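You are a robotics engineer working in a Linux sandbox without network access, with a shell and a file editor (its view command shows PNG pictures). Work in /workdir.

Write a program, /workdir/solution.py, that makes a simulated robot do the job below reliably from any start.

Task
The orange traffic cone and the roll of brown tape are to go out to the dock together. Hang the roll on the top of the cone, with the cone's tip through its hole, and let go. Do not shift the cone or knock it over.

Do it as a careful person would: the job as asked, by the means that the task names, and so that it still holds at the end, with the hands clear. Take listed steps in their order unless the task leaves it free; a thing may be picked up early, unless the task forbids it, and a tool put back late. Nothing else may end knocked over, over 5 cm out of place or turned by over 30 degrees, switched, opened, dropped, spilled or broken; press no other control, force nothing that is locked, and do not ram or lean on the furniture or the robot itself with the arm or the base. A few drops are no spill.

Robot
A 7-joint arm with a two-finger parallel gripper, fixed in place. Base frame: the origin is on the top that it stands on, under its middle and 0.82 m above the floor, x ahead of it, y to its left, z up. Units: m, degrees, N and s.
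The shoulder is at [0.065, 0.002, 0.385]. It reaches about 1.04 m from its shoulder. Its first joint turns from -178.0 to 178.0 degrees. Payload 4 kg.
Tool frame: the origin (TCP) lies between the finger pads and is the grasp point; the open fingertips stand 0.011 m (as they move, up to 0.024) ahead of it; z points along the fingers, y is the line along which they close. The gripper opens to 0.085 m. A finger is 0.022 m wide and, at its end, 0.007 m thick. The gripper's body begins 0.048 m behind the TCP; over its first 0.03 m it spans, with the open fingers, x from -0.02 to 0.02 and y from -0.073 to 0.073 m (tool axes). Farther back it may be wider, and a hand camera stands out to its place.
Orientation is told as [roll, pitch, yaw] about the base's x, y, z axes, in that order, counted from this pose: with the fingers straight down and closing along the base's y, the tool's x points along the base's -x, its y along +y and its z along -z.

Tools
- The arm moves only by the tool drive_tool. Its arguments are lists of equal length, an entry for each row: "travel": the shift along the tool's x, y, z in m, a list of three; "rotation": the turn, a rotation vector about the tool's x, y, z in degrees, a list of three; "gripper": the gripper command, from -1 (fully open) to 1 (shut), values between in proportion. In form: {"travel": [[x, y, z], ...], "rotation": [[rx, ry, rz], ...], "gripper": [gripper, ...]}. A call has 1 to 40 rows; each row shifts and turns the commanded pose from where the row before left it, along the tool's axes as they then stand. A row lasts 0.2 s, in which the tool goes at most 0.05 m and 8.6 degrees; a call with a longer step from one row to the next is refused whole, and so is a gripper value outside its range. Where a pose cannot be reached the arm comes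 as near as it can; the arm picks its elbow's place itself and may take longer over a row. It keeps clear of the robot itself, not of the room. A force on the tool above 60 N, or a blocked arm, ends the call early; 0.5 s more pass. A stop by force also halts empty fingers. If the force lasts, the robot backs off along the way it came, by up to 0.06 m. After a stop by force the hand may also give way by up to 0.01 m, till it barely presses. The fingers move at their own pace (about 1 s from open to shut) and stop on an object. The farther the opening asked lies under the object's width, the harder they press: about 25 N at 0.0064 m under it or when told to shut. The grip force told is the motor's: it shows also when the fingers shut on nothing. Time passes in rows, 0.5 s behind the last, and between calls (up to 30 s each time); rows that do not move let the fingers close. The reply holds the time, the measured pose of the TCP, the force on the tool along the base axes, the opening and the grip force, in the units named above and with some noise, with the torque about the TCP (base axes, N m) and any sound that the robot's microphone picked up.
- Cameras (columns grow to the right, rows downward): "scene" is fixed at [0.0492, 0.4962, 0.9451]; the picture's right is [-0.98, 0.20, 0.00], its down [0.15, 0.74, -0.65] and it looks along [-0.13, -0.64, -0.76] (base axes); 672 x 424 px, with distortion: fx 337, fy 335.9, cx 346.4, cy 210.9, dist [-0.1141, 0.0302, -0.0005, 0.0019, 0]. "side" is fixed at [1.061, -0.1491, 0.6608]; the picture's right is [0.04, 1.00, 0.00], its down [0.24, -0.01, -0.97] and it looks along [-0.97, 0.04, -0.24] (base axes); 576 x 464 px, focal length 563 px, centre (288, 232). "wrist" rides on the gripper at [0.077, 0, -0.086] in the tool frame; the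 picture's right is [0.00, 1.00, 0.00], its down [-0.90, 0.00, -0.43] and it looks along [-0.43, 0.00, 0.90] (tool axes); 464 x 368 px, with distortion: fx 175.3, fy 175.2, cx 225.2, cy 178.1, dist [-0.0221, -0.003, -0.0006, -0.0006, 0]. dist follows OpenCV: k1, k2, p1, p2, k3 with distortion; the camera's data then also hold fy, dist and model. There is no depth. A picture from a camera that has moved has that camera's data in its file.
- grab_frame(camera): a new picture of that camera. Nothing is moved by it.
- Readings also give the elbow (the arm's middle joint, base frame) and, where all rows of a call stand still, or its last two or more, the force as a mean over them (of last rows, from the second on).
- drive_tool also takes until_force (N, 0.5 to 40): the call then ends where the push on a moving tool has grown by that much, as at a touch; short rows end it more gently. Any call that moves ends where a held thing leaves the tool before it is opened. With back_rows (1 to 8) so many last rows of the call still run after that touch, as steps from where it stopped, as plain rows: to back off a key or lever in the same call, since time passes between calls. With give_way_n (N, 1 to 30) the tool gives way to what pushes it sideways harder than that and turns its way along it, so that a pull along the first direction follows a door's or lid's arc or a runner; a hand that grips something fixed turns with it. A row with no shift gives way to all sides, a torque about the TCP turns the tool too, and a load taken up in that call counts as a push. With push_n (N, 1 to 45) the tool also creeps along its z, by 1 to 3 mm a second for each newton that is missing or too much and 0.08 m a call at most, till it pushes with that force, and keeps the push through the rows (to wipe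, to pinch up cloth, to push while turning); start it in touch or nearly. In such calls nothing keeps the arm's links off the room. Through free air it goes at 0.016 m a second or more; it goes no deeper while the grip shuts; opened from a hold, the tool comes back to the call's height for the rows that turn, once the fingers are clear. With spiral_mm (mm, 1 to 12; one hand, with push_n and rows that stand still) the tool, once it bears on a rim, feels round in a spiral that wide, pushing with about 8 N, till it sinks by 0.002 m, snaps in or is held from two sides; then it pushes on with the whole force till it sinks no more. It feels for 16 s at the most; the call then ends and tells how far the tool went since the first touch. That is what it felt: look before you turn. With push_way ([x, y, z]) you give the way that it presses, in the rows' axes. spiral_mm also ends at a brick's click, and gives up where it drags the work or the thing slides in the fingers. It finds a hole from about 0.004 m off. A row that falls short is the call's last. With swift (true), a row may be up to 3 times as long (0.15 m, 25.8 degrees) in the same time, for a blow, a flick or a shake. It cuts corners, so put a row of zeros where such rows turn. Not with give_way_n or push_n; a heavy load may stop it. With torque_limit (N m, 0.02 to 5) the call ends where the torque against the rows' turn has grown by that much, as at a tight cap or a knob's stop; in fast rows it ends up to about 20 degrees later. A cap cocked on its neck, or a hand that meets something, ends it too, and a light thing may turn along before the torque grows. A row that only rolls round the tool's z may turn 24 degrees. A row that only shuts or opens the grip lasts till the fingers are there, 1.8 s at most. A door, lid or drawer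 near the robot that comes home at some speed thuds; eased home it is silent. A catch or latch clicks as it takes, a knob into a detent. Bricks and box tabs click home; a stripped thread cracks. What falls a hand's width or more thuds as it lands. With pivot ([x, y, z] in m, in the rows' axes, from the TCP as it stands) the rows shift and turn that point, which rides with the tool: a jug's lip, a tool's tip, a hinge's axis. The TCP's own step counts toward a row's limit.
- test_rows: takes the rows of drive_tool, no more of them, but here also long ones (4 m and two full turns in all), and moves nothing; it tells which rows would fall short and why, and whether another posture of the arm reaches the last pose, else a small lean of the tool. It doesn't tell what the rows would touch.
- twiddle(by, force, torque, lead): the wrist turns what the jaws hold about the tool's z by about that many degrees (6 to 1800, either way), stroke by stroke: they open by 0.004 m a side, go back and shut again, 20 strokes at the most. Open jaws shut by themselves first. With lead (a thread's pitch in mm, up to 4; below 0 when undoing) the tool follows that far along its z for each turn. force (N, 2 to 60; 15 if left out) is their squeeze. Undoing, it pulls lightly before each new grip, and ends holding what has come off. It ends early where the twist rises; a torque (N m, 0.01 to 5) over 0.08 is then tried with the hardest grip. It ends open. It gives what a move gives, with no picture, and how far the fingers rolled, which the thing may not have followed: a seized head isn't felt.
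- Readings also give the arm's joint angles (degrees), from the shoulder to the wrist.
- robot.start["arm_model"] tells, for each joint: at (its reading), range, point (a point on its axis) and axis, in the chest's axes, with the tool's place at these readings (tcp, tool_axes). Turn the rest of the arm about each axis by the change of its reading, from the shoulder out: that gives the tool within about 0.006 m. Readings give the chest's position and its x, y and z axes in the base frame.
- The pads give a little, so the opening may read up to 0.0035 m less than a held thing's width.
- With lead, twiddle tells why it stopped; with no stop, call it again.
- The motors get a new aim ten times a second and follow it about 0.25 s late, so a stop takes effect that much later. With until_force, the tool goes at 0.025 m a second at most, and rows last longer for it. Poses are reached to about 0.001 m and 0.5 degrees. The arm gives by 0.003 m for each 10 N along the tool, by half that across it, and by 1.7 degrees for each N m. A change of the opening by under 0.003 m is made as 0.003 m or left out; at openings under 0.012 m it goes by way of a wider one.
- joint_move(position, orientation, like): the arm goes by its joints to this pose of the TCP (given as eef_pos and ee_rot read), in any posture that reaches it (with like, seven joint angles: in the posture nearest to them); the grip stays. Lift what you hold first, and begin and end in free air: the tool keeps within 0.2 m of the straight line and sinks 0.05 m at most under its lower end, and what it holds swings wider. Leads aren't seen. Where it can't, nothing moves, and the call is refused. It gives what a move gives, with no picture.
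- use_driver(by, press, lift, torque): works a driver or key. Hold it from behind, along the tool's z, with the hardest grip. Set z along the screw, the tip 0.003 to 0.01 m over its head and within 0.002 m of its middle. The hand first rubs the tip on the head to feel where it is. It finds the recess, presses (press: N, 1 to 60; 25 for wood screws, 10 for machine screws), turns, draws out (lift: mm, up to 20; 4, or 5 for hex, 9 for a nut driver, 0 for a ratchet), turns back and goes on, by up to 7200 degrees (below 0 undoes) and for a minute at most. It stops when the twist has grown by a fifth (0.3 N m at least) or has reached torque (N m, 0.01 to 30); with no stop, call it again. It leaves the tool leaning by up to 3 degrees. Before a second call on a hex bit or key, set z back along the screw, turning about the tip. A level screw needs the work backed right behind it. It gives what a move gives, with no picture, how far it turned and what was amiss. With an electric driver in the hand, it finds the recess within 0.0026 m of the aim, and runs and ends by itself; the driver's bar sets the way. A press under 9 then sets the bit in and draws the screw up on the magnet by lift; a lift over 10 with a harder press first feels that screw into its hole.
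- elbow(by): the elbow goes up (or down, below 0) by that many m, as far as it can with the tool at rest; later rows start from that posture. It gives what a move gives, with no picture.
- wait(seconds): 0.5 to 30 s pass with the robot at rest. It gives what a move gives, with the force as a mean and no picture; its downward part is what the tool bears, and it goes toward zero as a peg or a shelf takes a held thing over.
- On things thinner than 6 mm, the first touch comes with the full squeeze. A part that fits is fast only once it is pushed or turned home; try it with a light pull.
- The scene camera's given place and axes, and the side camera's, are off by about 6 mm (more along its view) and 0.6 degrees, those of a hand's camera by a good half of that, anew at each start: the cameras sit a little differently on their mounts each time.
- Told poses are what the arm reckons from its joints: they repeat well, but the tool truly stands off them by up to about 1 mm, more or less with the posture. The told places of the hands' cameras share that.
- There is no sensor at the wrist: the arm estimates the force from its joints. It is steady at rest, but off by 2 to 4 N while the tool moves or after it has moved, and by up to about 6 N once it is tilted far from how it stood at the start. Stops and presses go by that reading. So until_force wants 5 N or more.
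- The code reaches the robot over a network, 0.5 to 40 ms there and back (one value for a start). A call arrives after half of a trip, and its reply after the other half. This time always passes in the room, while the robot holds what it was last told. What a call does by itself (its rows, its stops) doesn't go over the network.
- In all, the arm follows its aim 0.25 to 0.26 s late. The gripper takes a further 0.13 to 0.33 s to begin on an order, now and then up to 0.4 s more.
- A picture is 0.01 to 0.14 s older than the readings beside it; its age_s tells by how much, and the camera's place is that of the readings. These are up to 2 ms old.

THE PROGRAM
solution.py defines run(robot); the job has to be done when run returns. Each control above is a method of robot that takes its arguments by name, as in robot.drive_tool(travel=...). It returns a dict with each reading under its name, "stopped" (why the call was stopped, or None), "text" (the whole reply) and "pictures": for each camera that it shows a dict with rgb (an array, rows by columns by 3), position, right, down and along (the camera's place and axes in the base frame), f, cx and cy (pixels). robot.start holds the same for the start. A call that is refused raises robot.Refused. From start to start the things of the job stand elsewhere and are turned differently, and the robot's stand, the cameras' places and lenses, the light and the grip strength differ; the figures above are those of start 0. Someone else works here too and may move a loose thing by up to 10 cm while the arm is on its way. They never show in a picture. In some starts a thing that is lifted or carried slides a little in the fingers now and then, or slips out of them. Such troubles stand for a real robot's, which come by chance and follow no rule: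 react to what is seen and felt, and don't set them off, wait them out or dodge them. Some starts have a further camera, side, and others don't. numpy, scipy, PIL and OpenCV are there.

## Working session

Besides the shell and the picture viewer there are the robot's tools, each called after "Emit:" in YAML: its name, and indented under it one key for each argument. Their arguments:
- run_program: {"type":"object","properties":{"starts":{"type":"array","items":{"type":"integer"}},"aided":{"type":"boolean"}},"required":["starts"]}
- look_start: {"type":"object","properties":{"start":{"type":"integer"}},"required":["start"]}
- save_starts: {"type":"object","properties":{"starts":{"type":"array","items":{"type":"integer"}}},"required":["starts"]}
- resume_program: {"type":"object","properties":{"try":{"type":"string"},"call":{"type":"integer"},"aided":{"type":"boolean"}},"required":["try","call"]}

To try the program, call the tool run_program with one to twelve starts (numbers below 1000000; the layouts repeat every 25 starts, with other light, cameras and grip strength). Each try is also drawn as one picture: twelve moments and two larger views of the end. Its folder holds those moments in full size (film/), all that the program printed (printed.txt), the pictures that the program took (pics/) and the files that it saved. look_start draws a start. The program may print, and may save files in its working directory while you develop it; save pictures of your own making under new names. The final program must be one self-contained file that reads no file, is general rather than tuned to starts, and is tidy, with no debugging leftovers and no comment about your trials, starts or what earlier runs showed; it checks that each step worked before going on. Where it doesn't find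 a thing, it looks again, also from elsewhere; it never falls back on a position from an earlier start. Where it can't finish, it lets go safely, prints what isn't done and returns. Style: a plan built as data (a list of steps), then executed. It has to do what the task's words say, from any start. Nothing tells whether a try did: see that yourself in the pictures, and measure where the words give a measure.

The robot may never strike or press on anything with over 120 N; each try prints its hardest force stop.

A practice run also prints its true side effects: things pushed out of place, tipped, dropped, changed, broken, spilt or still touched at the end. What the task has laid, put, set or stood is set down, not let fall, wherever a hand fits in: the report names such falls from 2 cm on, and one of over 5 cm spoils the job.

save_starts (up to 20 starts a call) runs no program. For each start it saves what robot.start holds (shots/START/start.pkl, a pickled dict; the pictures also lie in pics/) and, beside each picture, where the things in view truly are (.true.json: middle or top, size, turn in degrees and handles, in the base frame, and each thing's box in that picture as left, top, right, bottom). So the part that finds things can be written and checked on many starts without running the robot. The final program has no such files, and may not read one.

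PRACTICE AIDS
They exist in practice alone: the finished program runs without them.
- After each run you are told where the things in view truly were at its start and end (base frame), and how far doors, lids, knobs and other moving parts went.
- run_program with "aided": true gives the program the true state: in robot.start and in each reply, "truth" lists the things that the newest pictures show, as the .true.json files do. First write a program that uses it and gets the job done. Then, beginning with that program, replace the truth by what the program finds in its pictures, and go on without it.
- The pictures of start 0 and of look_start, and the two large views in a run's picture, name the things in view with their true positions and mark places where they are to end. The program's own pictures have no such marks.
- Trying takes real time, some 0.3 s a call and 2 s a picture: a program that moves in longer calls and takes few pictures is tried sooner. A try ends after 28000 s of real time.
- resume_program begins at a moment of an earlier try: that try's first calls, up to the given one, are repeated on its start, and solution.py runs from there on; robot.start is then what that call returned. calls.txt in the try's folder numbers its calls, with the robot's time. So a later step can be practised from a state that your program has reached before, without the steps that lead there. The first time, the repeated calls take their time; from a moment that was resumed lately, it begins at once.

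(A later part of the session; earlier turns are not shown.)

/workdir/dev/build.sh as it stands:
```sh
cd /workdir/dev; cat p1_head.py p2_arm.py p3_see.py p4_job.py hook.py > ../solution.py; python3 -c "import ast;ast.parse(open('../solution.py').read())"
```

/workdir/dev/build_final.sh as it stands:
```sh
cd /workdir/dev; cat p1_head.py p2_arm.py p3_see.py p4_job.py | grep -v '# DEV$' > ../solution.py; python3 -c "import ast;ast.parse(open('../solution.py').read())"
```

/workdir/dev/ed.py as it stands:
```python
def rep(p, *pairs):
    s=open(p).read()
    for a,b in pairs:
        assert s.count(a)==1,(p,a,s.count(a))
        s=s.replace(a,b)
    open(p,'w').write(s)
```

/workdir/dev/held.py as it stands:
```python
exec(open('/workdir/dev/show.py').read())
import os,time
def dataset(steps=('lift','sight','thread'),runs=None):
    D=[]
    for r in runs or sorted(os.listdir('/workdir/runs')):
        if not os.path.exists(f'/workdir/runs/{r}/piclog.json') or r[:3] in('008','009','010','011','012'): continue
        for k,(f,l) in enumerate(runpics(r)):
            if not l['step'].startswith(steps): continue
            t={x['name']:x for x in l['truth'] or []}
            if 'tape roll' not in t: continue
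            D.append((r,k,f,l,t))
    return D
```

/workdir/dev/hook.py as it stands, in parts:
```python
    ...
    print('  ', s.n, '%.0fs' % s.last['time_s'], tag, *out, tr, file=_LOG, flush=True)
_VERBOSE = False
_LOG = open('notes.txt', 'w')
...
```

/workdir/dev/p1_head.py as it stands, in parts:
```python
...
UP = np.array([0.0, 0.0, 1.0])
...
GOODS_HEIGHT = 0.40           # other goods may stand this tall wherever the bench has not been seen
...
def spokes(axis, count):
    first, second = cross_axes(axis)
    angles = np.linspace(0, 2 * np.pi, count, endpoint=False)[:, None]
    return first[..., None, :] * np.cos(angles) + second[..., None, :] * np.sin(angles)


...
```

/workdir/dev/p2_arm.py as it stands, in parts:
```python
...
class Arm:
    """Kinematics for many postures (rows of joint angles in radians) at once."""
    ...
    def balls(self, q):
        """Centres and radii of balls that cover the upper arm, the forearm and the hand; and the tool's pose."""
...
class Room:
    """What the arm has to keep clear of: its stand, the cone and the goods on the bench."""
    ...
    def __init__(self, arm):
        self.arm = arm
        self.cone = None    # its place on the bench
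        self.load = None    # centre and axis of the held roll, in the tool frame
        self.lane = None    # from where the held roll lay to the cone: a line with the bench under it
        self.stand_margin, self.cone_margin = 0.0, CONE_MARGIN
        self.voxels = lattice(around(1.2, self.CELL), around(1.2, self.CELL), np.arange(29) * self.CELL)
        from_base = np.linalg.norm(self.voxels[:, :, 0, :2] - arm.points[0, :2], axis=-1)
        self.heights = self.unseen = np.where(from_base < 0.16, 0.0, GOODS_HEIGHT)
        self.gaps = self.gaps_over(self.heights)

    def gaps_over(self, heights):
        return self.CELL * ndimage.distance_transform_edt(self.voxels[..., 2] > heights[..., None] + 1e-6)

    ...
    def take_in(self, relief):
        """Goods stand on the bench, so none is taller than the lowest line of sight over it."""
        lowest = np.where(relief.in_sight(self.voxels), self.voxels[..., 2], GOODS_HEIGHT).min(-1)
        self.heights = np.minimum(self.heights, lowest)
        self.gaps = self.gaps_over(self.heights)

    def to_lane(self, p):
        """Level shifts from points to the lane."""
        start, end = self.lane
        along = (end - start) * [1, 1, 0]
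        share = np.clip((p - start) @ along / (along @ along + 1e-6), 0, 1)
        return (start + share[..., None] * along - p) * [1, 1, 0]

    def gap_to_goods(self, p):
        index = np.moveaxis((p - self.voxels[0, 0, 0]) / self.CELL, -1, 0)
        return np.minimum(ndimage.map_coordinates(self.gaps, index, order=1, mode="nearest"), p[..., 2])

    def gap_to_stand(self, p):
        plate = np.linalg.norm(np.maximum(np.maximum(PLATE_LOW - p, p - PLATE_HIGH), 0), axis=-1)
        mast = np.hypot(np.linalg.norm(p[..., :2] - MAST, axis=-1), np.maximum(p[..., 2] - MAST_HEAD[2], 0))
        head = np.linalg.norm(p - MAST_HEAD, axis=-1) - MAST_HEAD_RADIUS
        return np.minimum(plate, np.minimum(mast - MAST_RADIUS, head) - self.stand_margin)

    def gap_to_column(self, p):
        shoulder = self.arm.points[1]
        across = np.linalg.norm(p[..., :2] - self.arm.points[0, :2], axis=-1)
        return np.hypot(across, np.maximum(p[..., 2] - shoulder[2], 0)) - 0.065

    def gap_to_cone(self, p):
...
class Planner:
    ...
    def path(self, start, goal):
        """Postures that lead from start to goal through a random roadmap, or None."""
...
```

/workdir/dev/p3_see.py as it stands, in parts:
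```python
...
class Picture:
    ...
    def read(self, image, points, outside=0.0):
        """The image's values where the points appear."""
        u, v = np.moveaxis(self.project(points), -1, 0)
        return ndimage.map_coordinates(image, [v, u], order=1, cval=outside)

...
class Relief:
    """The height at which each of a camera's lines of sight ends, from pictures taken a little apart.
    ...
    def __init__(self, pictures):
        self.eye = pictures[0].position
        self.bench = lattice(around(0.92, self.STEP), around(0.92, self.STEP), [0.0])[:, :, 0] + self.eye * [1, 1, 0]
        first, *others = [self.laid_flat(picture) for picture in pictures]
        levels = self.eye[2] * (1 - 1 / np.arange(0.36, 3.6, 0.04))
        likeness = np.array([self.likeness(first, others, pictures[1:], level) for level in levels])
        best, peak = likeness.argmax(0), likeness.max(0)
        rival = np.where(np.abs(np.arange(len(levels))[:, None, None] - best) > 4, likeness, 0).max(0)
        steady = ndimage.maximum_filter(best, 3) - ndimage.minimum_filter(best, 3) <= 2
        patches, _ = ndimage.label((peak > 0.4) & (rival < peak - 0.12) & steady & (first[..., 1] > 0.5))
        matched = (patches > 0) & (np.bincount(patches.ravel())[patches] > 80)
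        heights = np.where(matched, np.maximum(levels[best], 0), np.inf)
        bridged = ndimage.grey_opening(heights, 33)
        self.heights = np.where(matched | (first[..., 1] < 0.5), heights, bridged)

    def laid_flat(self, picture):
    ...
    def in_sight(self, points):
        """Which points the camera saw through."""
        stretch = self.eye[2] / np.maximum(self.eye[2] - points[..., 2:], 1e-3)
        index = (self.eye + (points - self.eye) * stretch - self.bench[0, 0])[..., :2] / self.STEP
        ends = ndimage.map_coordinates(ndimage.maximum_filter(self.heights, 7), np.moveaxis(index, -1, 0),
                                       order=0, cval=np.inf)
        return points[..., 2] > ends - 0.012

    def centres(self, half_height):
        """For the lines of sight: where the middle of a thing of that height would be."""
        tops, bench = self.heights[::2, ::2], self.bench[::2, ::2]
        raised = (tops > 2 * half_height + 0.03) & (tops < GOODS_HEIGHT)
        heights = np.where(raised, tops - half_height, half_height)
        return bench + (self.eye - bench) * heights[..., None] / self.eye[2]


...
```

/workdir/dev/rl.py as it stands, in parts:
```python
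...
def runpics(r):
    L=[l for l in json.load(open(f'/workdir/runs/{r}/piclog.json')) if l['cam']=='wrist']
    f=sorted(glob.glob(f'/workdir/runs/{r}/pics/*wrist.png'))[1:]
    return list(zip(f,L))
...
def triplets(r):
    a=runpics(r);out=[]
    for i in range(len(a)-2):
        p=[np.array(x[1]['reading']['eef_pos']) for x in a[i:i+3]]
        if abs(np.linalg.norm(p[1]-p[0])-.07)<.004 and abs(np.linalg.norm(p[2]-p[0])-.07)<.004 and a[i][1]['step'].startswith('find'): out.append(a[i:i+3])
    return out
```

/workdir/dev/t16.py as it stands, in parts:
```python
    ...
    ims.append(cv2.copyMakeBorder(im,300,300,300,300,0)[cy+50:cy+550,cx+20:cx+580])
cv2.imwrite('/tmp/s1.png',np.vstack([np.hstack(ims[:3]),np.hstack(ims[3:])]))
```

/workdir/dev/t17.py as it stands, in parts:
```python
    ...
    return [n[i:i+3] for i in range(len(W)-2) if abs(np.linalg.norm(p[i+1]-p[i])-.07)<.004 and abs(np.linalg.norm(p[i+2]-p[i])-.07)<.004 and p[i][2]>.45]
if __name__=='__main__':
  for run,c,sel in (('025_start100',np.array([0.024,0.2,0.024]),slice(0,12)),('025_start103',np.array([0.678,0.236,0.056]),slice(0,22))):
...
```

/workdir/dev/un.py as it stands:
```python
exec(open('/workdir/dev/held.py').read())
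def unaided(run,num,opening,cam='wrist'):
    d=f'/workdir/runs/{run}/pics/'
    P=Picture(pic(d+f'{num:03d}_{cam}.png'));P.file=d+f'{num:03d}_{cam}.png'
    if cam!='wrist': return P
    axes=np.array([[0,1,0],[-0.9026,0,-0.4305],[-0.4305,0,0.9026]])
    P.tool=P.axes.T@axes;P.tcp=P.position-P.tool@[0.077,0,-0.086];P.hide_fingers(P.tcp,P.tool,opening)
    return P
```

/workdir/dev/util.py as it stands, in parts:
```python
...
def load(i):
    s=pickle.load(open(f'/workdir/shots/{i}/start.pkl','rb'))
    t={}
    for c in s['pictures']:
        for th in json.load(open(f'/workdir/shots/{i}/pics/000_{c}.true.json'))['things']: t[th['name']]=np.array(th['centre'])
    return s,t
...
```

View /workdir/runs/026_start100/film.png

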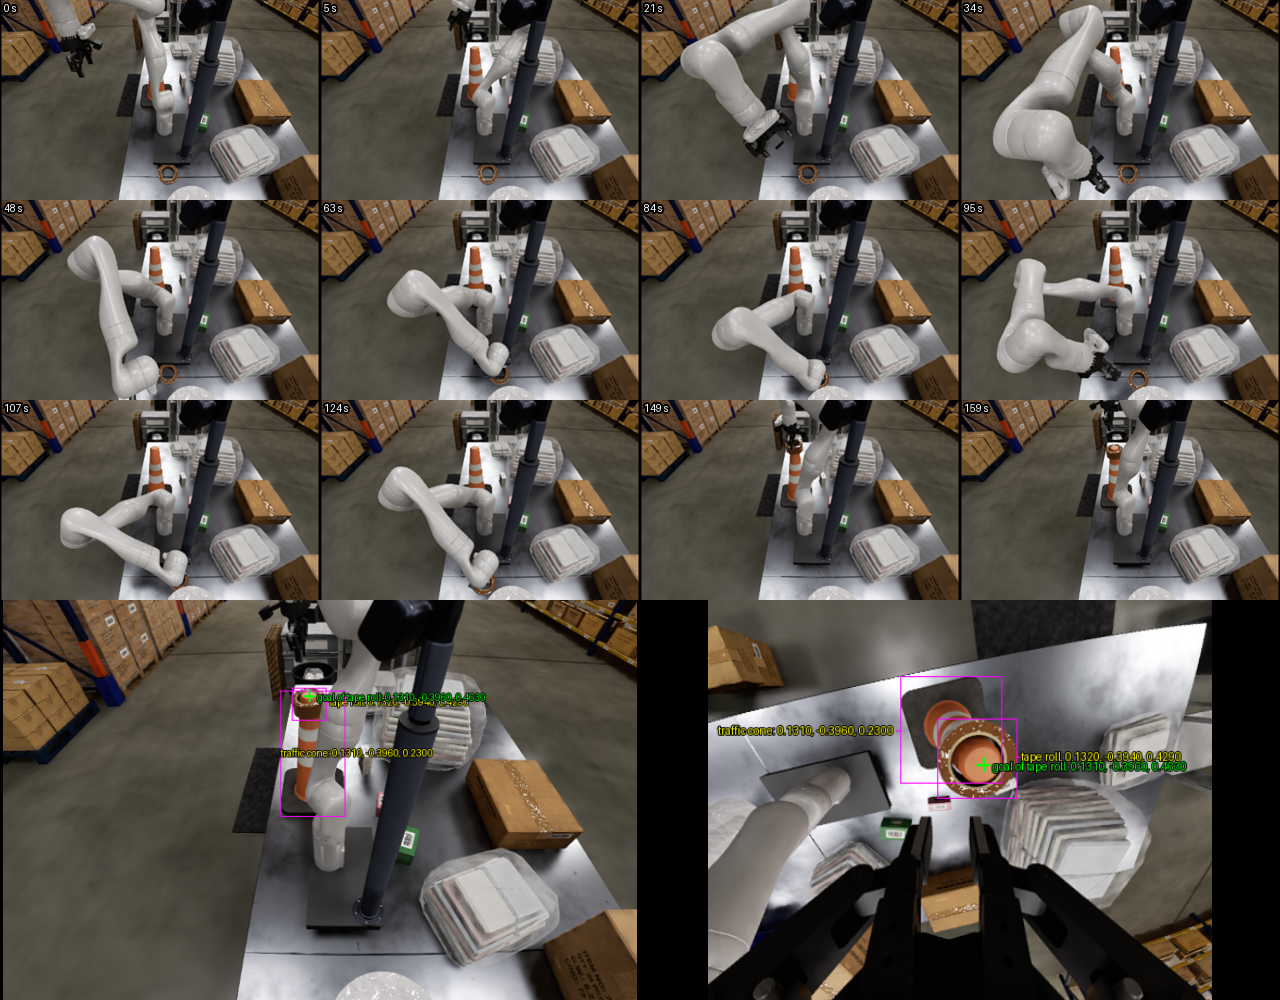

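```bash
cd /workdir/runs/026_start100; ls film; cat > /workdir/dev/t18.py <<'EOF'
exec(open('/workdir/dev/un.py').read())
s,_=load(0);arm=Arm(s);room=Room(arm)
for f,l in runpics('026_start100'):
    if l['step'].startswith(('straddle','lift','reach')):
        q=np.radians(l['reading']['joint angles']);cen,rad,tcp,tool=arm.balls(q)
        g=room.gap_to_stand(cen[0])-rad;print(f[-13:],l['reading']['eef_pos'],l['reading']['joint angles'],'stand gap %.3f ball %d'%(g.min(),g.argmin()),[(t['name'],t['centre'],t.get('size')) for t in l['truth'] if t['name'] not in('tape roll','traffic cone')])
        if f[-13:-10]=='093': print(np.c_[cen[0],rad,g])
EOF
python3 /workdir/dev/t18.py
```

```text
00_0s.png
01_5s.png
02_21s.png
03_34s.png
04_48s.png
05_63s.png
06_84s.png
07_95s.png
08_107s.png
09_124s.png
10_149s.png
11_159s.png
043_wrist.png [0.0732, 0.2635, 0.1542] [45.7, 54.8, -69.5, 126.7, 57.6, 62.1, 128.4] stand gap 0.045 ball 25 [('film roll', [-0.04, 0.48, 0.17], [0.199, 0.199, 0.34])]
046_wrist.png [0.0828, 0.2667, 0.0895] [48.8, 62.1, -60.2, 127.6, 69.4, 56.7, 123.1] stand gap 0.026 ball 25 [('film roll', [-0.04, 0.48, 0.17], [0.199, 0.199, 0.34])]
051_wrist.png [0.0189, 0.2576, 0.1541] [56.3, 46.9, -59.4, 127.6, 48.3, 49.1, 116.9] stand gap 0.021 ball 17 [('film roll', [-0.04, 0.48, 0.17], [0.199, 0.199, 0.34]), ('tea box', [-0.22, -0.1, 0.035], [0.12, 0.065, 0.07])]
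053_wrist.png [0.0195, 0.2553, 0.0891] [62.7, 54.5, -48.9, 128.9, 60.2, 41.2, 108.7] stand gap 0.017 ball 26 [('film roll', [-0.04, 0.48, 0.17], [0.199, 0.199, 0.34]), ('tea box', [-0.22, -0.1, 0.035], [0.12, 0.065, 0.07])]
056_wrist.png [0.0181, 0.2573, 0.0545] [66.2, 58.4, -43.1, 128.9, 67.9, 36.6, 102.6] stand gap 0.019 ball 17 [('film roll', [-0.04, 0.48, 0.17], [0.199, 0.199, 0.34]), ('tea box', [-0.22, -0.1, 0.035], [0.12, 0.065, 0.07])]
063_wrist.png [0.019, 0.2879, 0.1551] [56.5, 48.9, -59.5, 122.2, 47.6, 52.6, 119.9] stand gap 0.036 ball 17 [('film roll', [-0.04, 0.48, 0.17], [0.199, 0.199, 0.34])]
088_wrist.png [0.0211, 0.2868, 0.1539] [50.2, 64.6, -78.5, 122.2, 60.9, 70.3, 104.6] stand gap 0.037 ball 17 [('film roll', [-0.04, 0.48, 0.17], [0.199, 0.199, 0.34])]
090_wrist.png [0.0253, 0.2875, 0.0891] [52.4, 71.2, -70.0, 123.0, 70.4, 65.4, 101.8] stand gap 0.041 ball 17 [('film roll', [-0.04, 0.48, 0.17], [0.199, 0.199, 0.34])]
093_wrist.png [0.0249, 0.2878, 0.0541] [53.3, 74.8, -65.7, 123.2, 76.3, 62.5, 99.8] stand gap 0.036 ball 17 [('film roll', [-0.04, 0.48, 0.17], [0.199, 0.199, 0.34])]
[[ 0.099  0.043  0.401  0.06   0.112]
 [ 0.134  0.089  0.418  0.06   0.118]
 [ 0.169  0.135  0.434  0.06   0.139]
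 [ 0.204  0.181  0.451  0.06   0.171]
 [ 0.239  0.227  0.468  0.06   0.212]
 [ 0.274  0.273  0.484  0.06   0.257]
 [ 0.309  0.319  0.501  0.06   0.305]
 [ 0.245  0.326  0.501  0.042  0.268]
 [ 0.207  0.331  0.473  0.042  0.238]
 [ 0.174  0.335  0.436  0.042  0.212]
 [ 0.131  0.34   0.409  0.042  0.182]
 [ 0.087  0.345  0.385  0.046  0.152]
 [ 0.032  0.352  0.357  0.056  0.118]
 [ 0.031  0.342  0.308  0.05   0.114]
 [ 0.03   0.331  0.259  0.045  0.109]
 [ 0.029  0.321  0.211  0.045  0.099]
 [ 0.028  0.31   0.162  0.045  0.064]
 [ 0.023  0.229  0.164  0.028  0.036]
 [ 0.03   0.351  0.138  0.025  0.112]
 [ 0.     0.263  0.218  0.028  0.052]
 [ 0.05   0.26   0.218  0.028  0.082]
 [-0.013  0.305  0.123  0.027  0.061]
 [ 0.067  0.3    0.122  0.027  0.056]
 [-0.006  0.296  0.084  0.022  0.054]
 [ 0.058  0.292  0.083  0.022  0.05 ]
 [ 0.003  0.287  0.046  0.015  0.056]
 [ 0.047  0.285  0.046  0.015  0.054]]
098_wrist.png [0.0236, 0.2871, 0.1547] [49.9, 63.9, -77.9, 122.0, 60.3, 69.8, 105.6] stand gap 0.039 ball 17 [('film roll', [-0.04, 0.479, 0.17], [0.199, 0.199, 0.34])]
```

```bash
cd /workdir/dev; cat > t19.py <<'EOF'
exec(open('/workdir/dev/un.py').read())
s,_=load(0);arm=Arm(s);rng=np.random.default_rng(0)
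for r in ['026_start100']+[x for x in sorted(os.listdir('/workdir/runs')) if x[:3] in('019','023','024') and os.path.exists(f'/workdir/runs/{x}/piclog.json')]:
    T={t['name']:t for f,l in runpics(r) for t in l['truth'] or []}
    if 'film roll' not in T: continue
    t=T['film roll'];c=np.array(t['centre']);R=t['size'][0]/2;H=t['size'][2]
    room=Room(arm);out=[]
    p=c*[1,1,0]+rng.uniform([-.25,-.25,.1],[.25,.25,.5],(40000,3));d=np.hypot(np.maximum(np.linalg.norm((p-c)[:,:2],axis=1)-R,0),np.maximum(p[:,2]-H,0));k=(d>.04)&(d<.08);p,d=p[k],d[k]
    for tr in triplets(r):
        room.take_in(Relief([mk(*x) for x in tr]));e=room.gap_to_goods(p)-d;out.append(np.percentile(e,[50,90,100]).round(3))
    print(r,c,*out,flush=True)
EOF
time python3 t19.py
```

```text
026_start100 [-0.04   0.479  0.17 ] [-0.046  0.006  0.019] [-0.04   0.045  0.059] [-0.017  0.045  0.059]
019_start42 [1.13 0.24 0.17] [-0.016  0.032  0.044]
019_start43 [1.13 0.24 0.17] [-0.036  0.031  0.051]
019_start45 [1.08 0.24 0.17] [-0.033  0.018  0.03 ]
019_start46 [1.08 0.24 0.17] [-0.03   0.033  0.043]
019_start47 [1.03 0.24 0.17] [-0.027  0.054  0.071] [-0.024  0.07   0.077] [-0.024  0.07   0.077]
019_start48 [1.08 0.24 0.17] [-0.035  0.041  0.058] [-0.001  0.097  0.12 ] [0.002 0.097 0.12 ]
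019_start49 [1.13 0.24 0.17] [-0.04   0.043  0.063]
019_start50 [-0.04  0.48  0.17] [-0.025  0.022  0.04 ] [-0.     0.076  0.096]
019_start51 [1.08 0.24 0.17] [-0.033  0.025  0.03 ]
023_start38 [-0.099 -0.438  0.17 ] [-0.043  0.007  0.035] [-0.038  0.017  0.04 ] [-0.025  0.034  0.042] [-0.024  0.035  0.042] [-0.024  0.044  0.068] [-0.016  0.048  0.069] [-0.009  0.048  0.069]
023_start46 [1.08 0.24 0.17] [-0.029  0.019  0.03 ] [-0.028  0.02   0.03 ] [-0.028  0.02   0.03 ] [-0.028  0.02   0.03 ] [-0.006  0.055  0.072] [-0.006  0.055  0.072] [0.01  0.094 0.114] [0.012 0.094 0.114] [0.012 0.094 0.114] [0.012 0.094 0.114] [0.012 0.094 0.114] [0.012 0.094 0.114] [0.012 0.094 0.114] [0.012 0.094 0.114] [0.012 0.094 0.114] [0.012 0.094 0.114] [0.012 0.094 0.114] [0.012 0.094 0.114] [0.012 0.094 0.114] [0.012 0.094 0.114] [0.012 0.094 0.114] [0.012 0.094 0.114] [0.012 0.094 0.114] [0.012 0.094 0.114] [0.012 0.094 0.114] [0.017 0.094 0.114] [0.017 0.094 0.114] [0.017 0.094 0.114] [0.017 0.094 0.114] [0.017 0.095 0.118] [0.017 0.095 0.118] [0.017 0.095 0.118] [0.023 0.1   0.118] [0.023 0.1   0.118] [0.023 0.1   0.118] [0.023 0.1   0.118] [0.023 0.1   0.118] [0.023 0.1   0.118]
023_start53 [1.08 0.24 0.17] [-0.045  0.029  0.056]
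023_start75 [-0.04  0.48  0.17] [-0.027  0.01   0.021] [-0.004  0.073  0.095]
024_start48 [1.08 0.24 0.17] [-0.036  0.035  0.043] [-0.031  0.037  0.043] [-0.007  0.049  0.058] [-0.002  0.049  0.06 ] [-0.002  0.049  0.06 ]
024_start50 [-0.04   0.487  0.17 ] [-0.017  0.017  0.033]
024_start54 [-0.17  -0.509  0.17 ] [-0.046  0.003  0.016]
024_start55 [0.93 0.19 0.17] [-0.035  0.04   0.05 ]
024_start56 [ 0.933 -0.594  0.17 ] [-0.047  0.017  0.037] [-0.022  0.025  0.037] [-0.022  0.025  0.037]
024_start57 [1.03 0.24 0.17] [-0.034  0.047  0.07 ]
024_start58 [1.08 0.24 0.17] [-0.041  0.017  0.029]
024_start59 [1.08 0.24 0.17] [-0.044  0.028  0.039] [-0.035  0.029  0.039]
024_start60 [1.08 0.24 0.17] [-0.026  0.019  0.03 ]
024_start61 [0.629 0.898 0.17 ] [-0.043  0.038  0.053]
024_start62 [1.08 0.24 0.17] [-0.022  0.044  0.057]
real	1m17.027s
user	1m12.689s
sys	0m13.787s
```

```bash
cd /workdir/dev; cat > t20.py <<'EOF'
exec(open('/workdir/dev/un.py').read())
def view(r,k):
    T={t['name']:t for f,l in runpics(r) for t in l['truth'] or []};t=T['film roll'];c=np.array(t['centre'])*[1,1,0]
    Ps=[mk(*x) for x in triplets(r)[k]];R=Relief(Ps);P=Ps[0]
    a=np.clip(P.read(P.grey,R.bench),0,255).astype(np.uint8);a=np.dstack([a]*3)
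    h=cv2.applyColorMap(np.clip(np.nan_to_num(R.heights,posinf=0)*600,0,255).astype(np.uint8),cv2.COLORMAP_JET);h[~np.isfinite(R.heights)]=60
    for z in (0,0.34):
        p=c+z*UP+0.0995*spokes(UP,120);i=((R.eye+(p-R.eye)*R.eye[2]/(R.eye[2]-z)-R.bench[0,0])[:,:2]/R.STEP).round().astype(int)
        for y,x in i:
            if 0<=y<len(a) and 0<=x<len(a): a[y,x]=(0,0,255);h[y,x]=255
    cv2.putText(a,f'{r} {k}',(4,14),0,.5,(0,255,255));return np.vstack([a,h])
if __name__=='__main__':
    cv2.imwrite('/tmp/s1.png',np.hstack([view(*x) for x in (('026_start100',1),('019_start50',1),('019_start48',1),('019_start47',0))]))
EOF
python3 t20.py
```

```text
(no output)
```

View /tmp/s1.png

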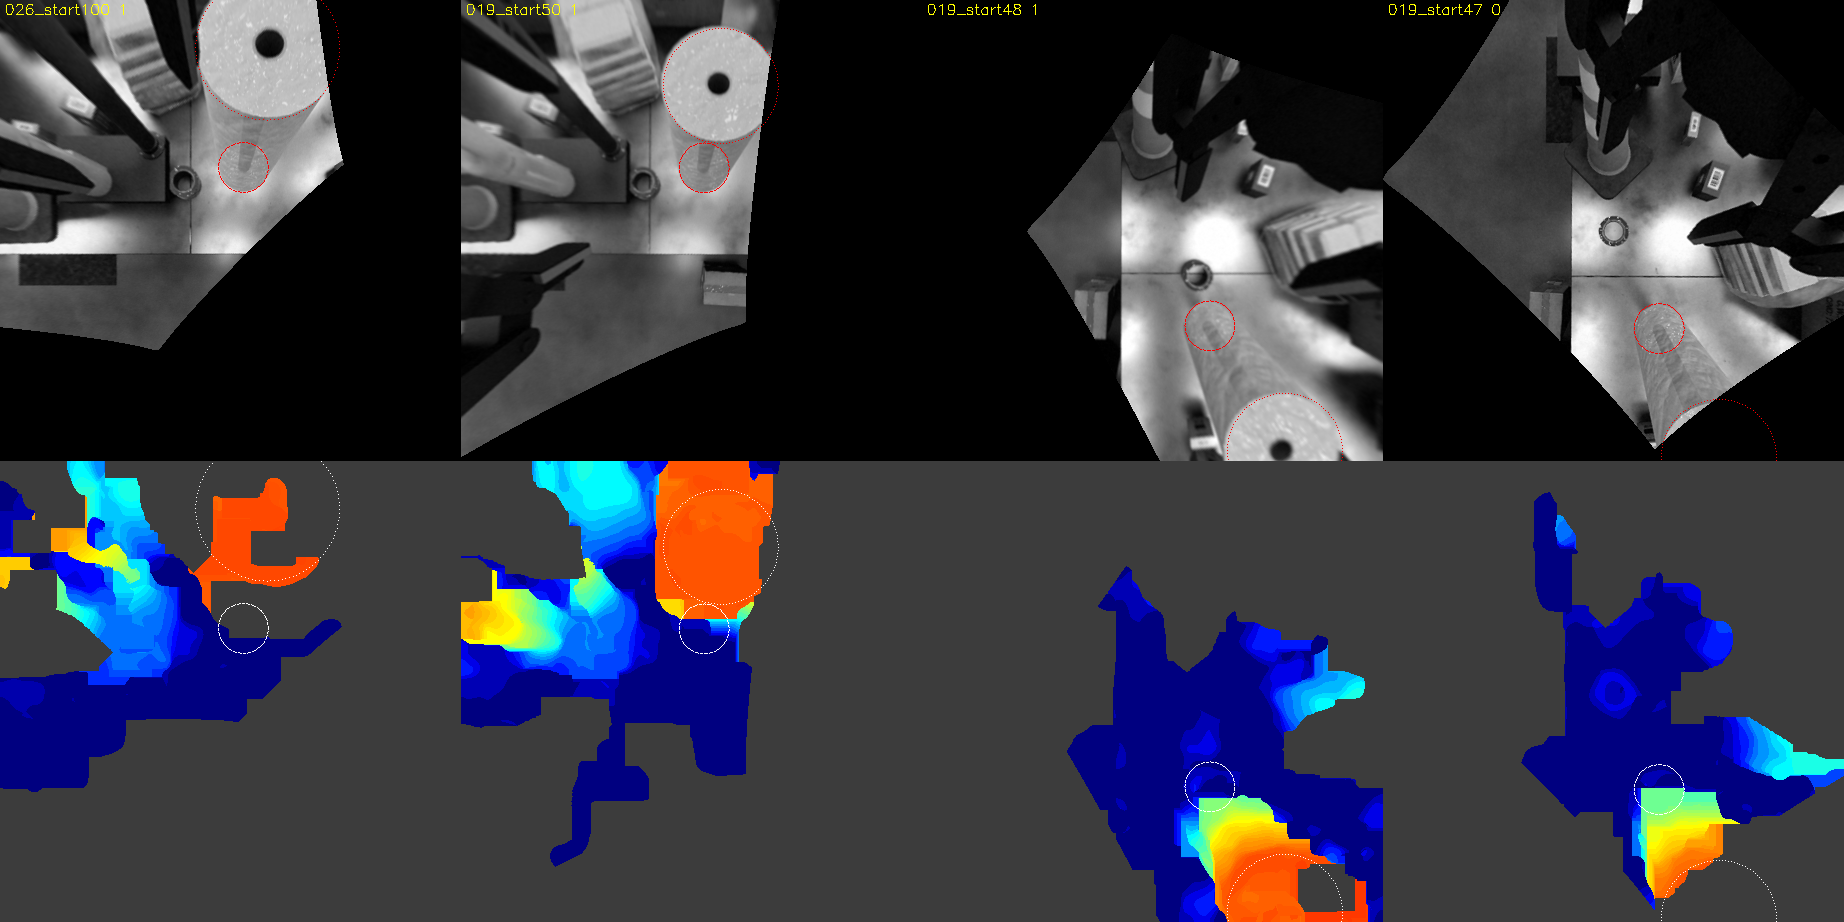

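```bash
cd /workdir/dev; python3 - <<'EOF'
from ed import rep
rep('p3_see.py',
("        self.heights = np.where(matched | (first[..., 1] < 0.5), heights, bridged)\n",
 "        self.heights = np.where(matched | (first[..., 1] < 0.5), heights, bridged)\n"
 "        self.surface = self.on_sight_line(self.bench[matched], heights[matched])\n\n"
 "    def on_sight_line(self, bench, heights):\n"
 "        return bench + (self.eye - bench) * heights[..., None] / self.eye[2]\n"),
("""        tops, bench = self.heights[::2, ::2], self.bench[::2, ::2]
        raised = (tops > 2 * half_height + 0.03) & (tops < GOODS_HEIGHT)
        heights = np.where(raised, tops - half_height, half_height)
        return bench + (self.eye - bench) * heights[..., None] / self.eye[2]
""","""        tops = self.heights[::2, ::2]
        raised = (tops > 2 * half_height + 0.03) & (tops < GOODS_HEIGHT)
        return self.on_sight_line(self.bench[::2, ::2], np.where(raised, tops - half_height, half_height))
"""))
rep('p2_arm.py',
("        self.gaps = self.gaps_over(self.heights)\n\n    def gaps_over","        self.tops = np.zeros((0, 3))    # points seen on tall goods\n        self.gaps = self.gaps_over(self.heights)\n\n    def gaps_over"),
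('''        """Goods stand on the bench, so none is taller than the lowest line of sight over it."""
''','''        """Goods stand on the bench, so none is taller than the lowest line of sight over it, unless seen to be."""
'''),
('''        self.heights = np.minimum(self.heights, lowest)
        self.gaps = self.gaps_over(self.heights)
''','''        self.heights = np.minimum(self.heights, lowest)
        seen = relief.surface
        seen = seen[(seen[:, 2] > 0.15) & (seen[:, 2] < GOODS_HEIGHT) & (self.gap_to_column(seen) > 0.1)
                    & (np.minimum(self.gap_to_stand(seen), self.gap_to_cone(seen)) > 0.04)]
        self.tops = np.r_[self.tops[~relief.in_sight(self.tops - self.CELL * UP)], seen]
        cells = np.round((self.tops - self.voxels[0, 0, 0])[:, :2] / self.CELL).clip(0, len(self.voxels) - 1)
        heights = self.heights.copy()
        np.maximum.at(heights, tuple(cells.T.astype(int)), self.tops[:, 2] + self.CELL)
        self.gaps = self.gaps_over(heights)
        self.shown = heights  # DEV
'''))
EOF
cat > t21.py <<'EOF'
exec(open('/workdir/dev/un.py').read())
s,_=load(0);arm=Arm(s);rng=np.random.default_rng(0);ims=[]
for r in ['026_start100']+[x for x in sorted(os.listdir('/workdir/runs')) if x[:3] in('019','023','024') and os.path.exists(f'/workdir/runs/{x}/piclog.json')]:
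    T={t['name']:t for f,l in runpics(r) for t in l['truth'] or []}
    if 'film roll' not in T: continue
    t=T['film roll'];c=np.array(t['centre']);R=t['size'][0]/2;H=t['size'][2]
    room=Room(arm);out=[];room.cone=np.array(T['traffic cone']['centre'])*[1,1,0]
    p=c*[1,1,0]+rng.uniform([-.25,-.25,.1],[.25,.25,.5],(40000,3));d=np.hypot(np.maximum(np.linalg.norm((p-c)[:,:2],axis=1)-R,0),np.maximum(p[:,2]-H,0));k=(d>.04)&(d<.08);p,d=p[k],d[k]
    for tr in triplets(r)[:7]:
        room.take_in(Relief([mk(*x) for x in tr]));e=room.gap_to_goods(p)-d;out.append(np.percentile(e,[50,90,100]).round(3))
    print(r,*out,flush=True)
    im=cv2.applyColorMap((room.shown*600).clip(0,255).astype(np.uint8),cv2.COLORMAP_JET);m=(room.shown>room.heights+0.03);im[m]=im[m]//2+127
    im=cv2.resize(im,None,fx=3,fy=3,interpolation=cv2.INTER_NEAREST)
    for n,t in T.items():
        x,y=((np.array(t['centre'][:2])+1.2)/0.02*3+1).astype(int);cv2.circle(im,(int(y),int(x)),int(t['size'][0]/2/0.02*3),(0,0,0),1)
    im=im[90:,30:-30].copy();cv2.putText(im,r,(4,14),0,.5,(0,255,255));ims.append(im)
ims=ims[:24]+[ims[0]*0]*(24-len(ims));cv2.imwrite('/tmp/s1.png',np.vstack([np.hstack(ims[i:i+6]) for i in range(0,24,6)]))
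EOF
time python3 t21.py
```

```text
026_start100 [-0.046 -0.005  0.004] [-0.04  -0.007  0.002] [-0.021 -0.001  0.005]
019_start42 [-0.022  0.013  0.036]
019_start43 [-0.036 -0.005  0.018]
019_start45 [-0.033  0.006  0.019]
019_start46 [-0.03  -0.001  0.015]
019_start47 [-0.027  0.003  0.033] [-0.024  0.004  0.038] [-0.024  0.004  0.038]
019_start48 [-0.035 -0.001  0.023] [-0.017  0.002  0.028] [-0.019  0.003  0.028]
019_start49 [-0.04   0.01   0.049]
019_start50 [-0.026 -0.012 -0.   ] [-0.024 -0.011  0.   ]
019_start51 [-0.033  0.002  0.029]
023_start38 [-0.043 -0.006  0.032] [-0.038 -0.003  0.02 ] [-0.025 -0.002  0.018] [-0.025 -0.001  0.018] [-0.024 -0.003  0.018] [-0.025 -0.002  0.018] [-0.024  0.001  0.018]
023_start46 [-0.03  -0.001  0.014] [-0.03  -0.001  0.014] [-0.03  -0.001  0.014] [-0.03  -0.001  0.014] [-0.019  0.001  0.033] [-0.019  0.001  0.033] [-0.016  0.007  0.043]
023_start53 [-0.045 -0.001  0.024]
023_start75 [-0.027 -0.008  0.005] [-0.02  -0.006  0.001]
024_start48 [-0.036 -0.003  0.023] [-0.031 -0.003  0.022] [-0.034 -0.002  0.022] [-0.017 -0.001  0.024] [-0.019 -0.001  0.024]
024_start50 [-0.028 -0.011  0.001]
024_start54 [-0.046 -0.005  0.01 ]
024_start55 [-0.035 -0.011  0.016]
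024_start56 [-0.047 -0.01   0.014] [-0.027  0.001  0.024] [-0.027  0.001  0.024]
024_start57 [-0.035  0.017  0.047]
024_start58 [-0.041 -0.     0.015]
024_start59 [-0.044  0.028  0.039] [-0.035  0.029  0.039]
024_start60 [-0.027 -0.     0.018]
024_start61 [-0.045 -0.012  0.001]
024_start62 [-0.024 -0.006  0.015]
real	0m46.707s
user	0m45.164s
sys	0m7.848s
```

View /tmp/s1.png

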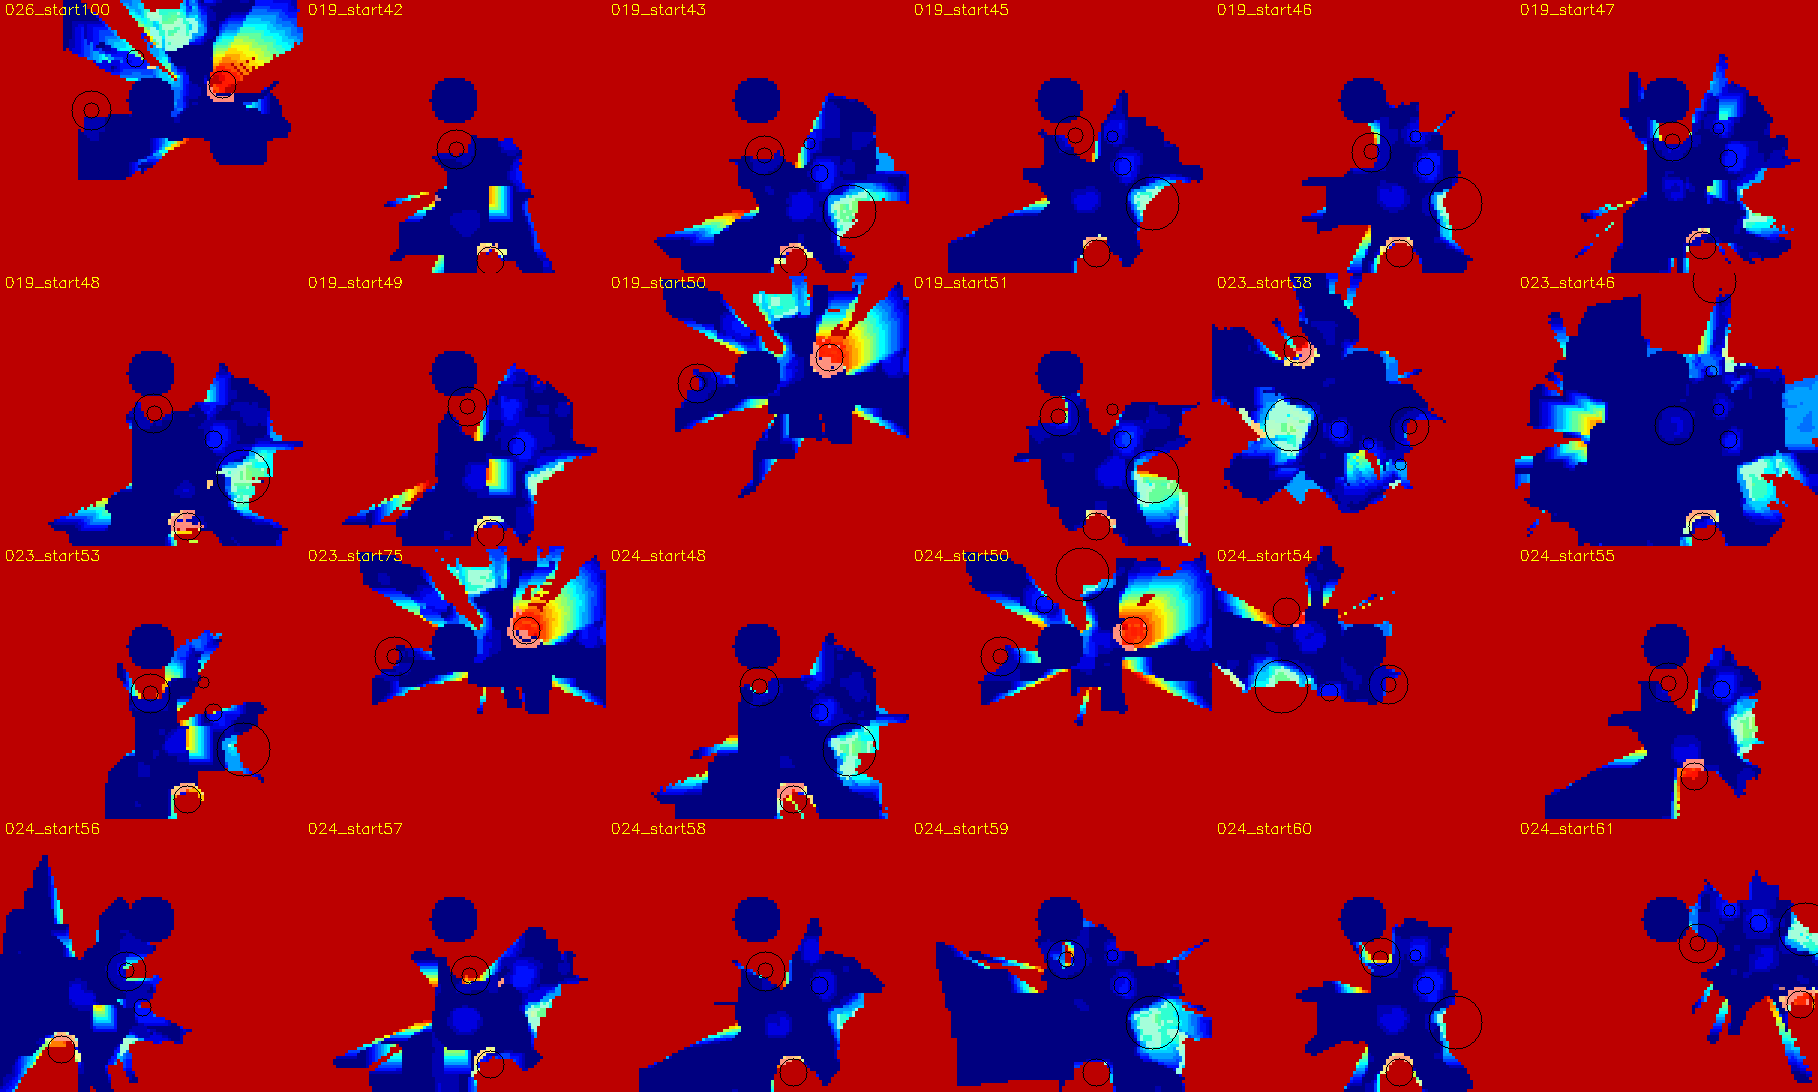

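```bash
cd /workdir/dev; cat > hook_resume.py <<'EOF'

# ---- resumed tries (practice only)
_run2 = run
def run(robot):
    print(sorted(robot.start), sorted(robot.start.get('pictures', {})))
    for cam in ('scene', 'wrist', 'side'):
        if cam not in robot.start.setdefault('pictures', {}):
            try: robot.start['pictures'][cam] = robot.grab_frame(camera=cam)['pictures'][cam]
            except robot.Refused: pass
    _run2(robot)
EOF
sh build.sh; sed -i 's/^_VERBOSE = False/_VERBOSE = True/' ../solution.py; cat hook_resume.py >> ../solution.py; sed -n 36,52p ../runs/025_start100/calls.txt
```

```text
36 52.0 s joint_move
37 52.1 s grab_frame
38 64.6 s drive_tool
39 64.6 s grab_frame
40 71.8 s drive_tool
41 73.7 s drive_tool
42 73.8 s grab_frame
43 73.8 s grab_frame
44 73.9 s grab_frame
45 77.6 s joint_move
46 79.9 s joint_move
47 80.0 s grab_frame
48 81.3 s drive_tool
49 81.3 s grab_frame
50 82.8 s drive_tool
51 82.8 s grab_frame
52 100.2 s joint_move
```

Emit:
resume_program:
  try: "025_start100"
  call: 47
  aided: true

```text
start 100: the program ran to its end; ended at 119 s after 23 calls; force stops 0; side effects: none; picture: runs/027_start100/film.png
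truly, at the start (base frame, m): tape roll middle [0.036, 0.255, 0.024], turned 81.0 degrees; traffic cone middle [0.131, -0.396, 0.23], turned 1.0 degrees
truly, at the end (base frame, m): tape roll middle [0.024, 0.2, 0.024], turned 81.0 degrees; traffic cone middle [0.131, -0.396, 0.23], turned 1.0 degrees; film roll middle [-0.04, 0.48, 0.17], turned 180.0 degrees
31.127]}
a move was refused: it found no way there; nothing moved
measure the cone's place: the arm does not take the way
   7 cone [ 0.119 -0.406  0.   ] [ 0.051 -0.362  0.   ] [ 0.119 -0.406  0.   ] 0 [0 0] ERR [-12. -10.]
   REFUSED joint_move [-0.3234, 0.3984, 0.457] [101.0, 66.7, -56.8, 27.5, -12.3, 115.6, 128.6] -> {'position': [-0.51, 0.381, 0.689], 'orientation': [61.863, 23.264, 147.76], 'like': [78.268, 60.156, -50.182, 30.334, -13.097, 115.374, 133.374]}
a move was refused: it found no way there; nothing moved
   REFUSED joint_move [-0.3234, 0.3984, 0.457] [101.0, 66.7, -56.8, 27.5, -12.3, 115.6, 128.6] -> {'position': [-0.554, 0.306, 0.76], 'orientation': [68.808, 17.652, 158.861], 'like': [86.813, 63.788, -56.944, 29.586, -15.075, 113.291, 131.37]}
a move was refused: it found no way there; nothing moved
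   REFUSED joint_move [-0.3234, 0.3984, 0.457] [101.0, 66.7, -56.8, 27.5, -12.3, 115.6, 128.6] -> {'position': [-0.572, 0.281, 0.743], 'orientation': [67.886, 19.587, 161.188], 'like': [90.483, 64.186, -56.289, 26.97, -13.756, 115.396, 130.359]}
a move was refused: it found no way there; nothing moved
measure the cone's place: the arm does not take the way
   8 cone [ 0.119 -0.406  0.   ] [ 0.055 -0.374  0.   ] [ 0.119 -0.406  0.   ] 0 [0 0] ERR [-12. -10.]
   REFUSED joint_move [-0.3234, 0.3984, 0.457] [101.0, 66.7, -56.8, 27.5, -12.3, 115.6, 128.6] -> {'position': [-0.523, 0.344, 0.94], 'orientation': [100.58, 40.36, 166.836], 'like': [62.677, 45.377, -73.378, 52.231, -39.106, 114.581, 82.641]}
a move was refused: it found no way there; nothing moved
   REFUSED joint_move [-0.3234, 0.3984, 0.457] [101.0, 66.7, -56.8, 27.5, -12.3, 115.6, 128.6] -> {'position': [-0.599, 0.281, 0.741], 'orientation': [69.174, 24.029, 160.978], 'like': [90.981, 63.271, -60.737, 28.06, -10.609, 115.328, 123.295]}
a move was refused: it found no way there; nothing moved
   REFUSED joint_move [-0.3234, 0.3984, 0.457] [101.0, 66.7, -56.8, 27.5, -12.3, 115.6, 128.6] -> {'position': [-0.589, 0.261, 0.76], 'orientation': [70.231, 24.245, 162.633], 'like': [89.428, 62.198, -64.696, 30.799, -9.616, 115.345, 121.155]}
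a move was refused: it found no way there; nothing moved
measure the cone's place: the arm does not take the way
   9 cone [ 0.119 -0.406  0.   ] [ 0.051 -0.362  0.   ] [ 0.119 -0.406  0.   ] 0 [0 0] ERR [-12. -10.]
measure the cone's place: the cone's tip cannot be made out
Not done: could not measure the cone's place, so the roll may not hang on the cone.
```

```bash
cd /workdir/runs/027_start100; cat printed.txt | cut -c1-330 | head -30; tail -30 calls.txt; ls pics film
```

```text
['arm_model', 'chest axes', 'chest position', 'ee_rot', 'eef_pos', 'elbow', 'ft_force', 'grip_width', 'gripper_force', 'joint angles', 'moment', 'pictures', 'stopped', 'taken', 'text', 'time_s', 'truth'] ['wrist']
   3 coarse cone 1.0535 [ 0.119 -0.406  0.   ] 
   4 cone [ 0.119 -0.406  0.   ] [ 0.127 -0.39   0.   ] [ 0.119 -0.406  0.   ] 0 [0 0] ERR [-12. -10.]
   REFUSED joint_move [0.131, 0.3533, 0.4071] [46.2, 32.5, -38.9, 77.0, 1.3, 100.6, 140.4] -> {'position': [-0.352, 0.386, 0.538], 'orientation': [44.262, 33.998, 122.13], 'like': [46.105, 34.866, -39.53, 66.981, -10.46, 105.567, 147.307]}
a move was refused: it found no way there; nothing moved
   OFF 5 [ 42.  30. -34.  80.  -9. 105. 142.] [101.0, 66.7, -56.8, 27.5, -12.3, 115.6, 128.6] from [46.2, 32.5, -38.9, 77.0, 1.3, 100.6, 140.4]
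   REFUSED joint_move [-0.3234, 0.3984, 0.457] [101.0, 66.7, -56.8, 27.5, -12.3, 115.6, 128.6] -> {'position': [-0.305, 0.443, 0.559], 'orientation': [60.878, 46.349, 116.335], 'like': [37.039, 28.129, -28.724, 82.623, -20.1, 109.242, 143.126]}
a move was refused: it found no way there; nothing moved
   REFUSED joint_move [-0.3234, 0.3984, 0.457] [101.0, 66.7, -56.8, 27.5, -12.3, 115.6, 128.6] -> {'position': [-0.572, 0.255, 0.728], 'orientation': [62.427, 19.146, 159.898], 'like': [90.815, 60.781, -52.801, 27.369, -13.774, 115.374, 133.374]}
a move was refused: it found no way there; nothing moved
measure the cone's place: the arm does not take the way
   6 cone [ 0.119 -0.406  0.   ] [ 0.051 -0.362  0.   ] [ 0.119 -0.406  0.   ] 0 [0 0] ERR [-12. -10.]
   REFUSED joint_move [-0.3234, 0.3984, 0.457] [101.0, 66.7, -56.8, 27.5, -12.3, 115.6, 128.6] -> {'position': [-0.555, 0.36, 0.681], 'orientation': [62.222, 24.834, 150.228], 'like': [83.309, 61.561, -54.161, 28.56, -9.506, 114.729, 129.301]}
a move was refused: it found no way there; nothing moved
   REFUSED joint_move [-0.3234, 0.3984, 0.457] [101.0, 66.7, -56.8, 27.5, -12.3, 115.6, 128.6] -> {'position': [-0.505, 0.336, 0.798], 'orientation': [68.701, 15.892, 154.887], 'like': [80.978, 60.875, -54.606, 29.72, -19.61, 115.443, 131.905]}
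a move was refused: it found no way there; nothing moved
   REFUSED joint_move [-0.3234, 0.3984, 0.457] [101.0, 66.7, -56.8, 27.5, -12.3, 115.6, 128.6] -> {'position': [-0.583, 0.251, 0.708], 'orientation': [66.624, 22.689, 163.212], 'like': [91.733, 63.389, -54.065, 29.548, -12.814, 115.48, 131.127]}
a move was refused: it found no way there; nothing moved
measure the cone's place: the arm does not take the way
   7 cone [ 0.119 -0.406  0.   ] [ 0.051 -0.362  0.   ] [ 0.119 -0.406  0.   ] 0 [0 0] ERR [-12. -10.]
   REFUSED joint_move [-0.3234, 0.3984, 0.457] [101.0, 66.7, -56.8, 27.5, -12.3, 115.6, 128.6] -> {'position': [-0.51, 0.381, 0.689], 'orientation': [61.863, 23.264, 147.76], 'like': [78.268, 60.156, -50.182, 30.334, -13.097, 115.374, 133.374]}
a move was refused: it found no way there; nothing moved
   REFUSED joint_move [-0.3234, 0.3984, 0.457] [101.0, 66.7, -56.8, 27.5, -12.3, 115.6, 128.6] -> {'position': [-0.554, 0.306, 0.76], 'orientation': [68.808, 17.652, 158.861], 'like': [86.813, 63.788, -56.944, 29.586, -15.075, 113.291, 131.37]}
a move was refused: it found no way there; nothing moved
   REFUSED joint_move [-0.3234, 0.3984, 0.457] [101.0, 66.7, -56.8, 27.5, -12.3, 115.6, 128.6] -> {'position': [-0.572, 0.281, 0.743], 'orientation': [67.886, 19.587, 161.188], 'like': [90.483, 64.186, -56.289, 26.97, -13.756, 115.396, 130.359]}
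a move was refused: it found no way there; nothing moved
measure the cone's place: the arm does not take the way
   8 cone [ 0.119 -0.406  0.   ] [ 0.055 -0.374  0.   ] [ 0.119 -0.406  0.   ] 0 [0 0] ERR [-12. -10.]
   REFUSED joint_move [-0.3234, 0.3984, 0.457] [101.0, 66.7, -56.8, 27.5, -12.3, 115.6, 128.6] -> {'position': [-0.523, 0.344, 0.94], 'orientation': [100.58, 40.36, 166.836], 'like': [62.677, 45.377, -73.378, 52.231, -39.106, 114.581, 82.641]}
a move was refused: it found no way there; nothing moved
29 34.8 s grab_frame
30 36.3 s drive_tool
31 36.4 s grab_frame
32 39.9 s drive_tool
33 43.9 s joint_move
34 47.2 s joint_move
35 50.6 s joint_move
36 52.0 s joint_move
37 52.1 s grab_frame
38 64.6 s drive_tool
39 64.6 s grab_frame
40 71.8 s drive_tool
41 73.7 s drive_tool
42 73.8 s grab_frame
43 73.8 s grab_frame
44 73.9 s grab_frame
45 77.6 s joint_move
46 79.9 s joint_move
47 80.0 s grab_frame
48 80.0 s grab_frame
49 80.0 s grab_frame
50 80.2 s grab_frame
51 80.3 s grab_frame
52 80.3 s grab_frame
53 80.6 s grab_frame
54 85.9 s joint_move
55 86.9 s grab_frame
56 99.3 s grab_frame
57 111.3 s grab_frame
58 119.3 s grab_frame
film:
00_0s.png
01_12s.png
02_19s.png
03_34s.png
04_47s.png
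05_65s.png
06_78s.png
07_80s.png
08_86s.png
09_99s.png
10_107s.png
11_119s.png

pics:
058_wrist.json
058_wrist.png
059_scene.json
059_scene.png
060_side.json
060_side.png
061_wrist.json
061_wrist.png
062_scene.json
062_scene.png
063_side.json
063_side.png
064_wrist.json
064_wrist.png
070_wrist.json
070_wrist.png
076_wrist.json
076_wrist.png
081_wrist.json
081_wrist.png
086_wrist.json
086_wrist.png
```

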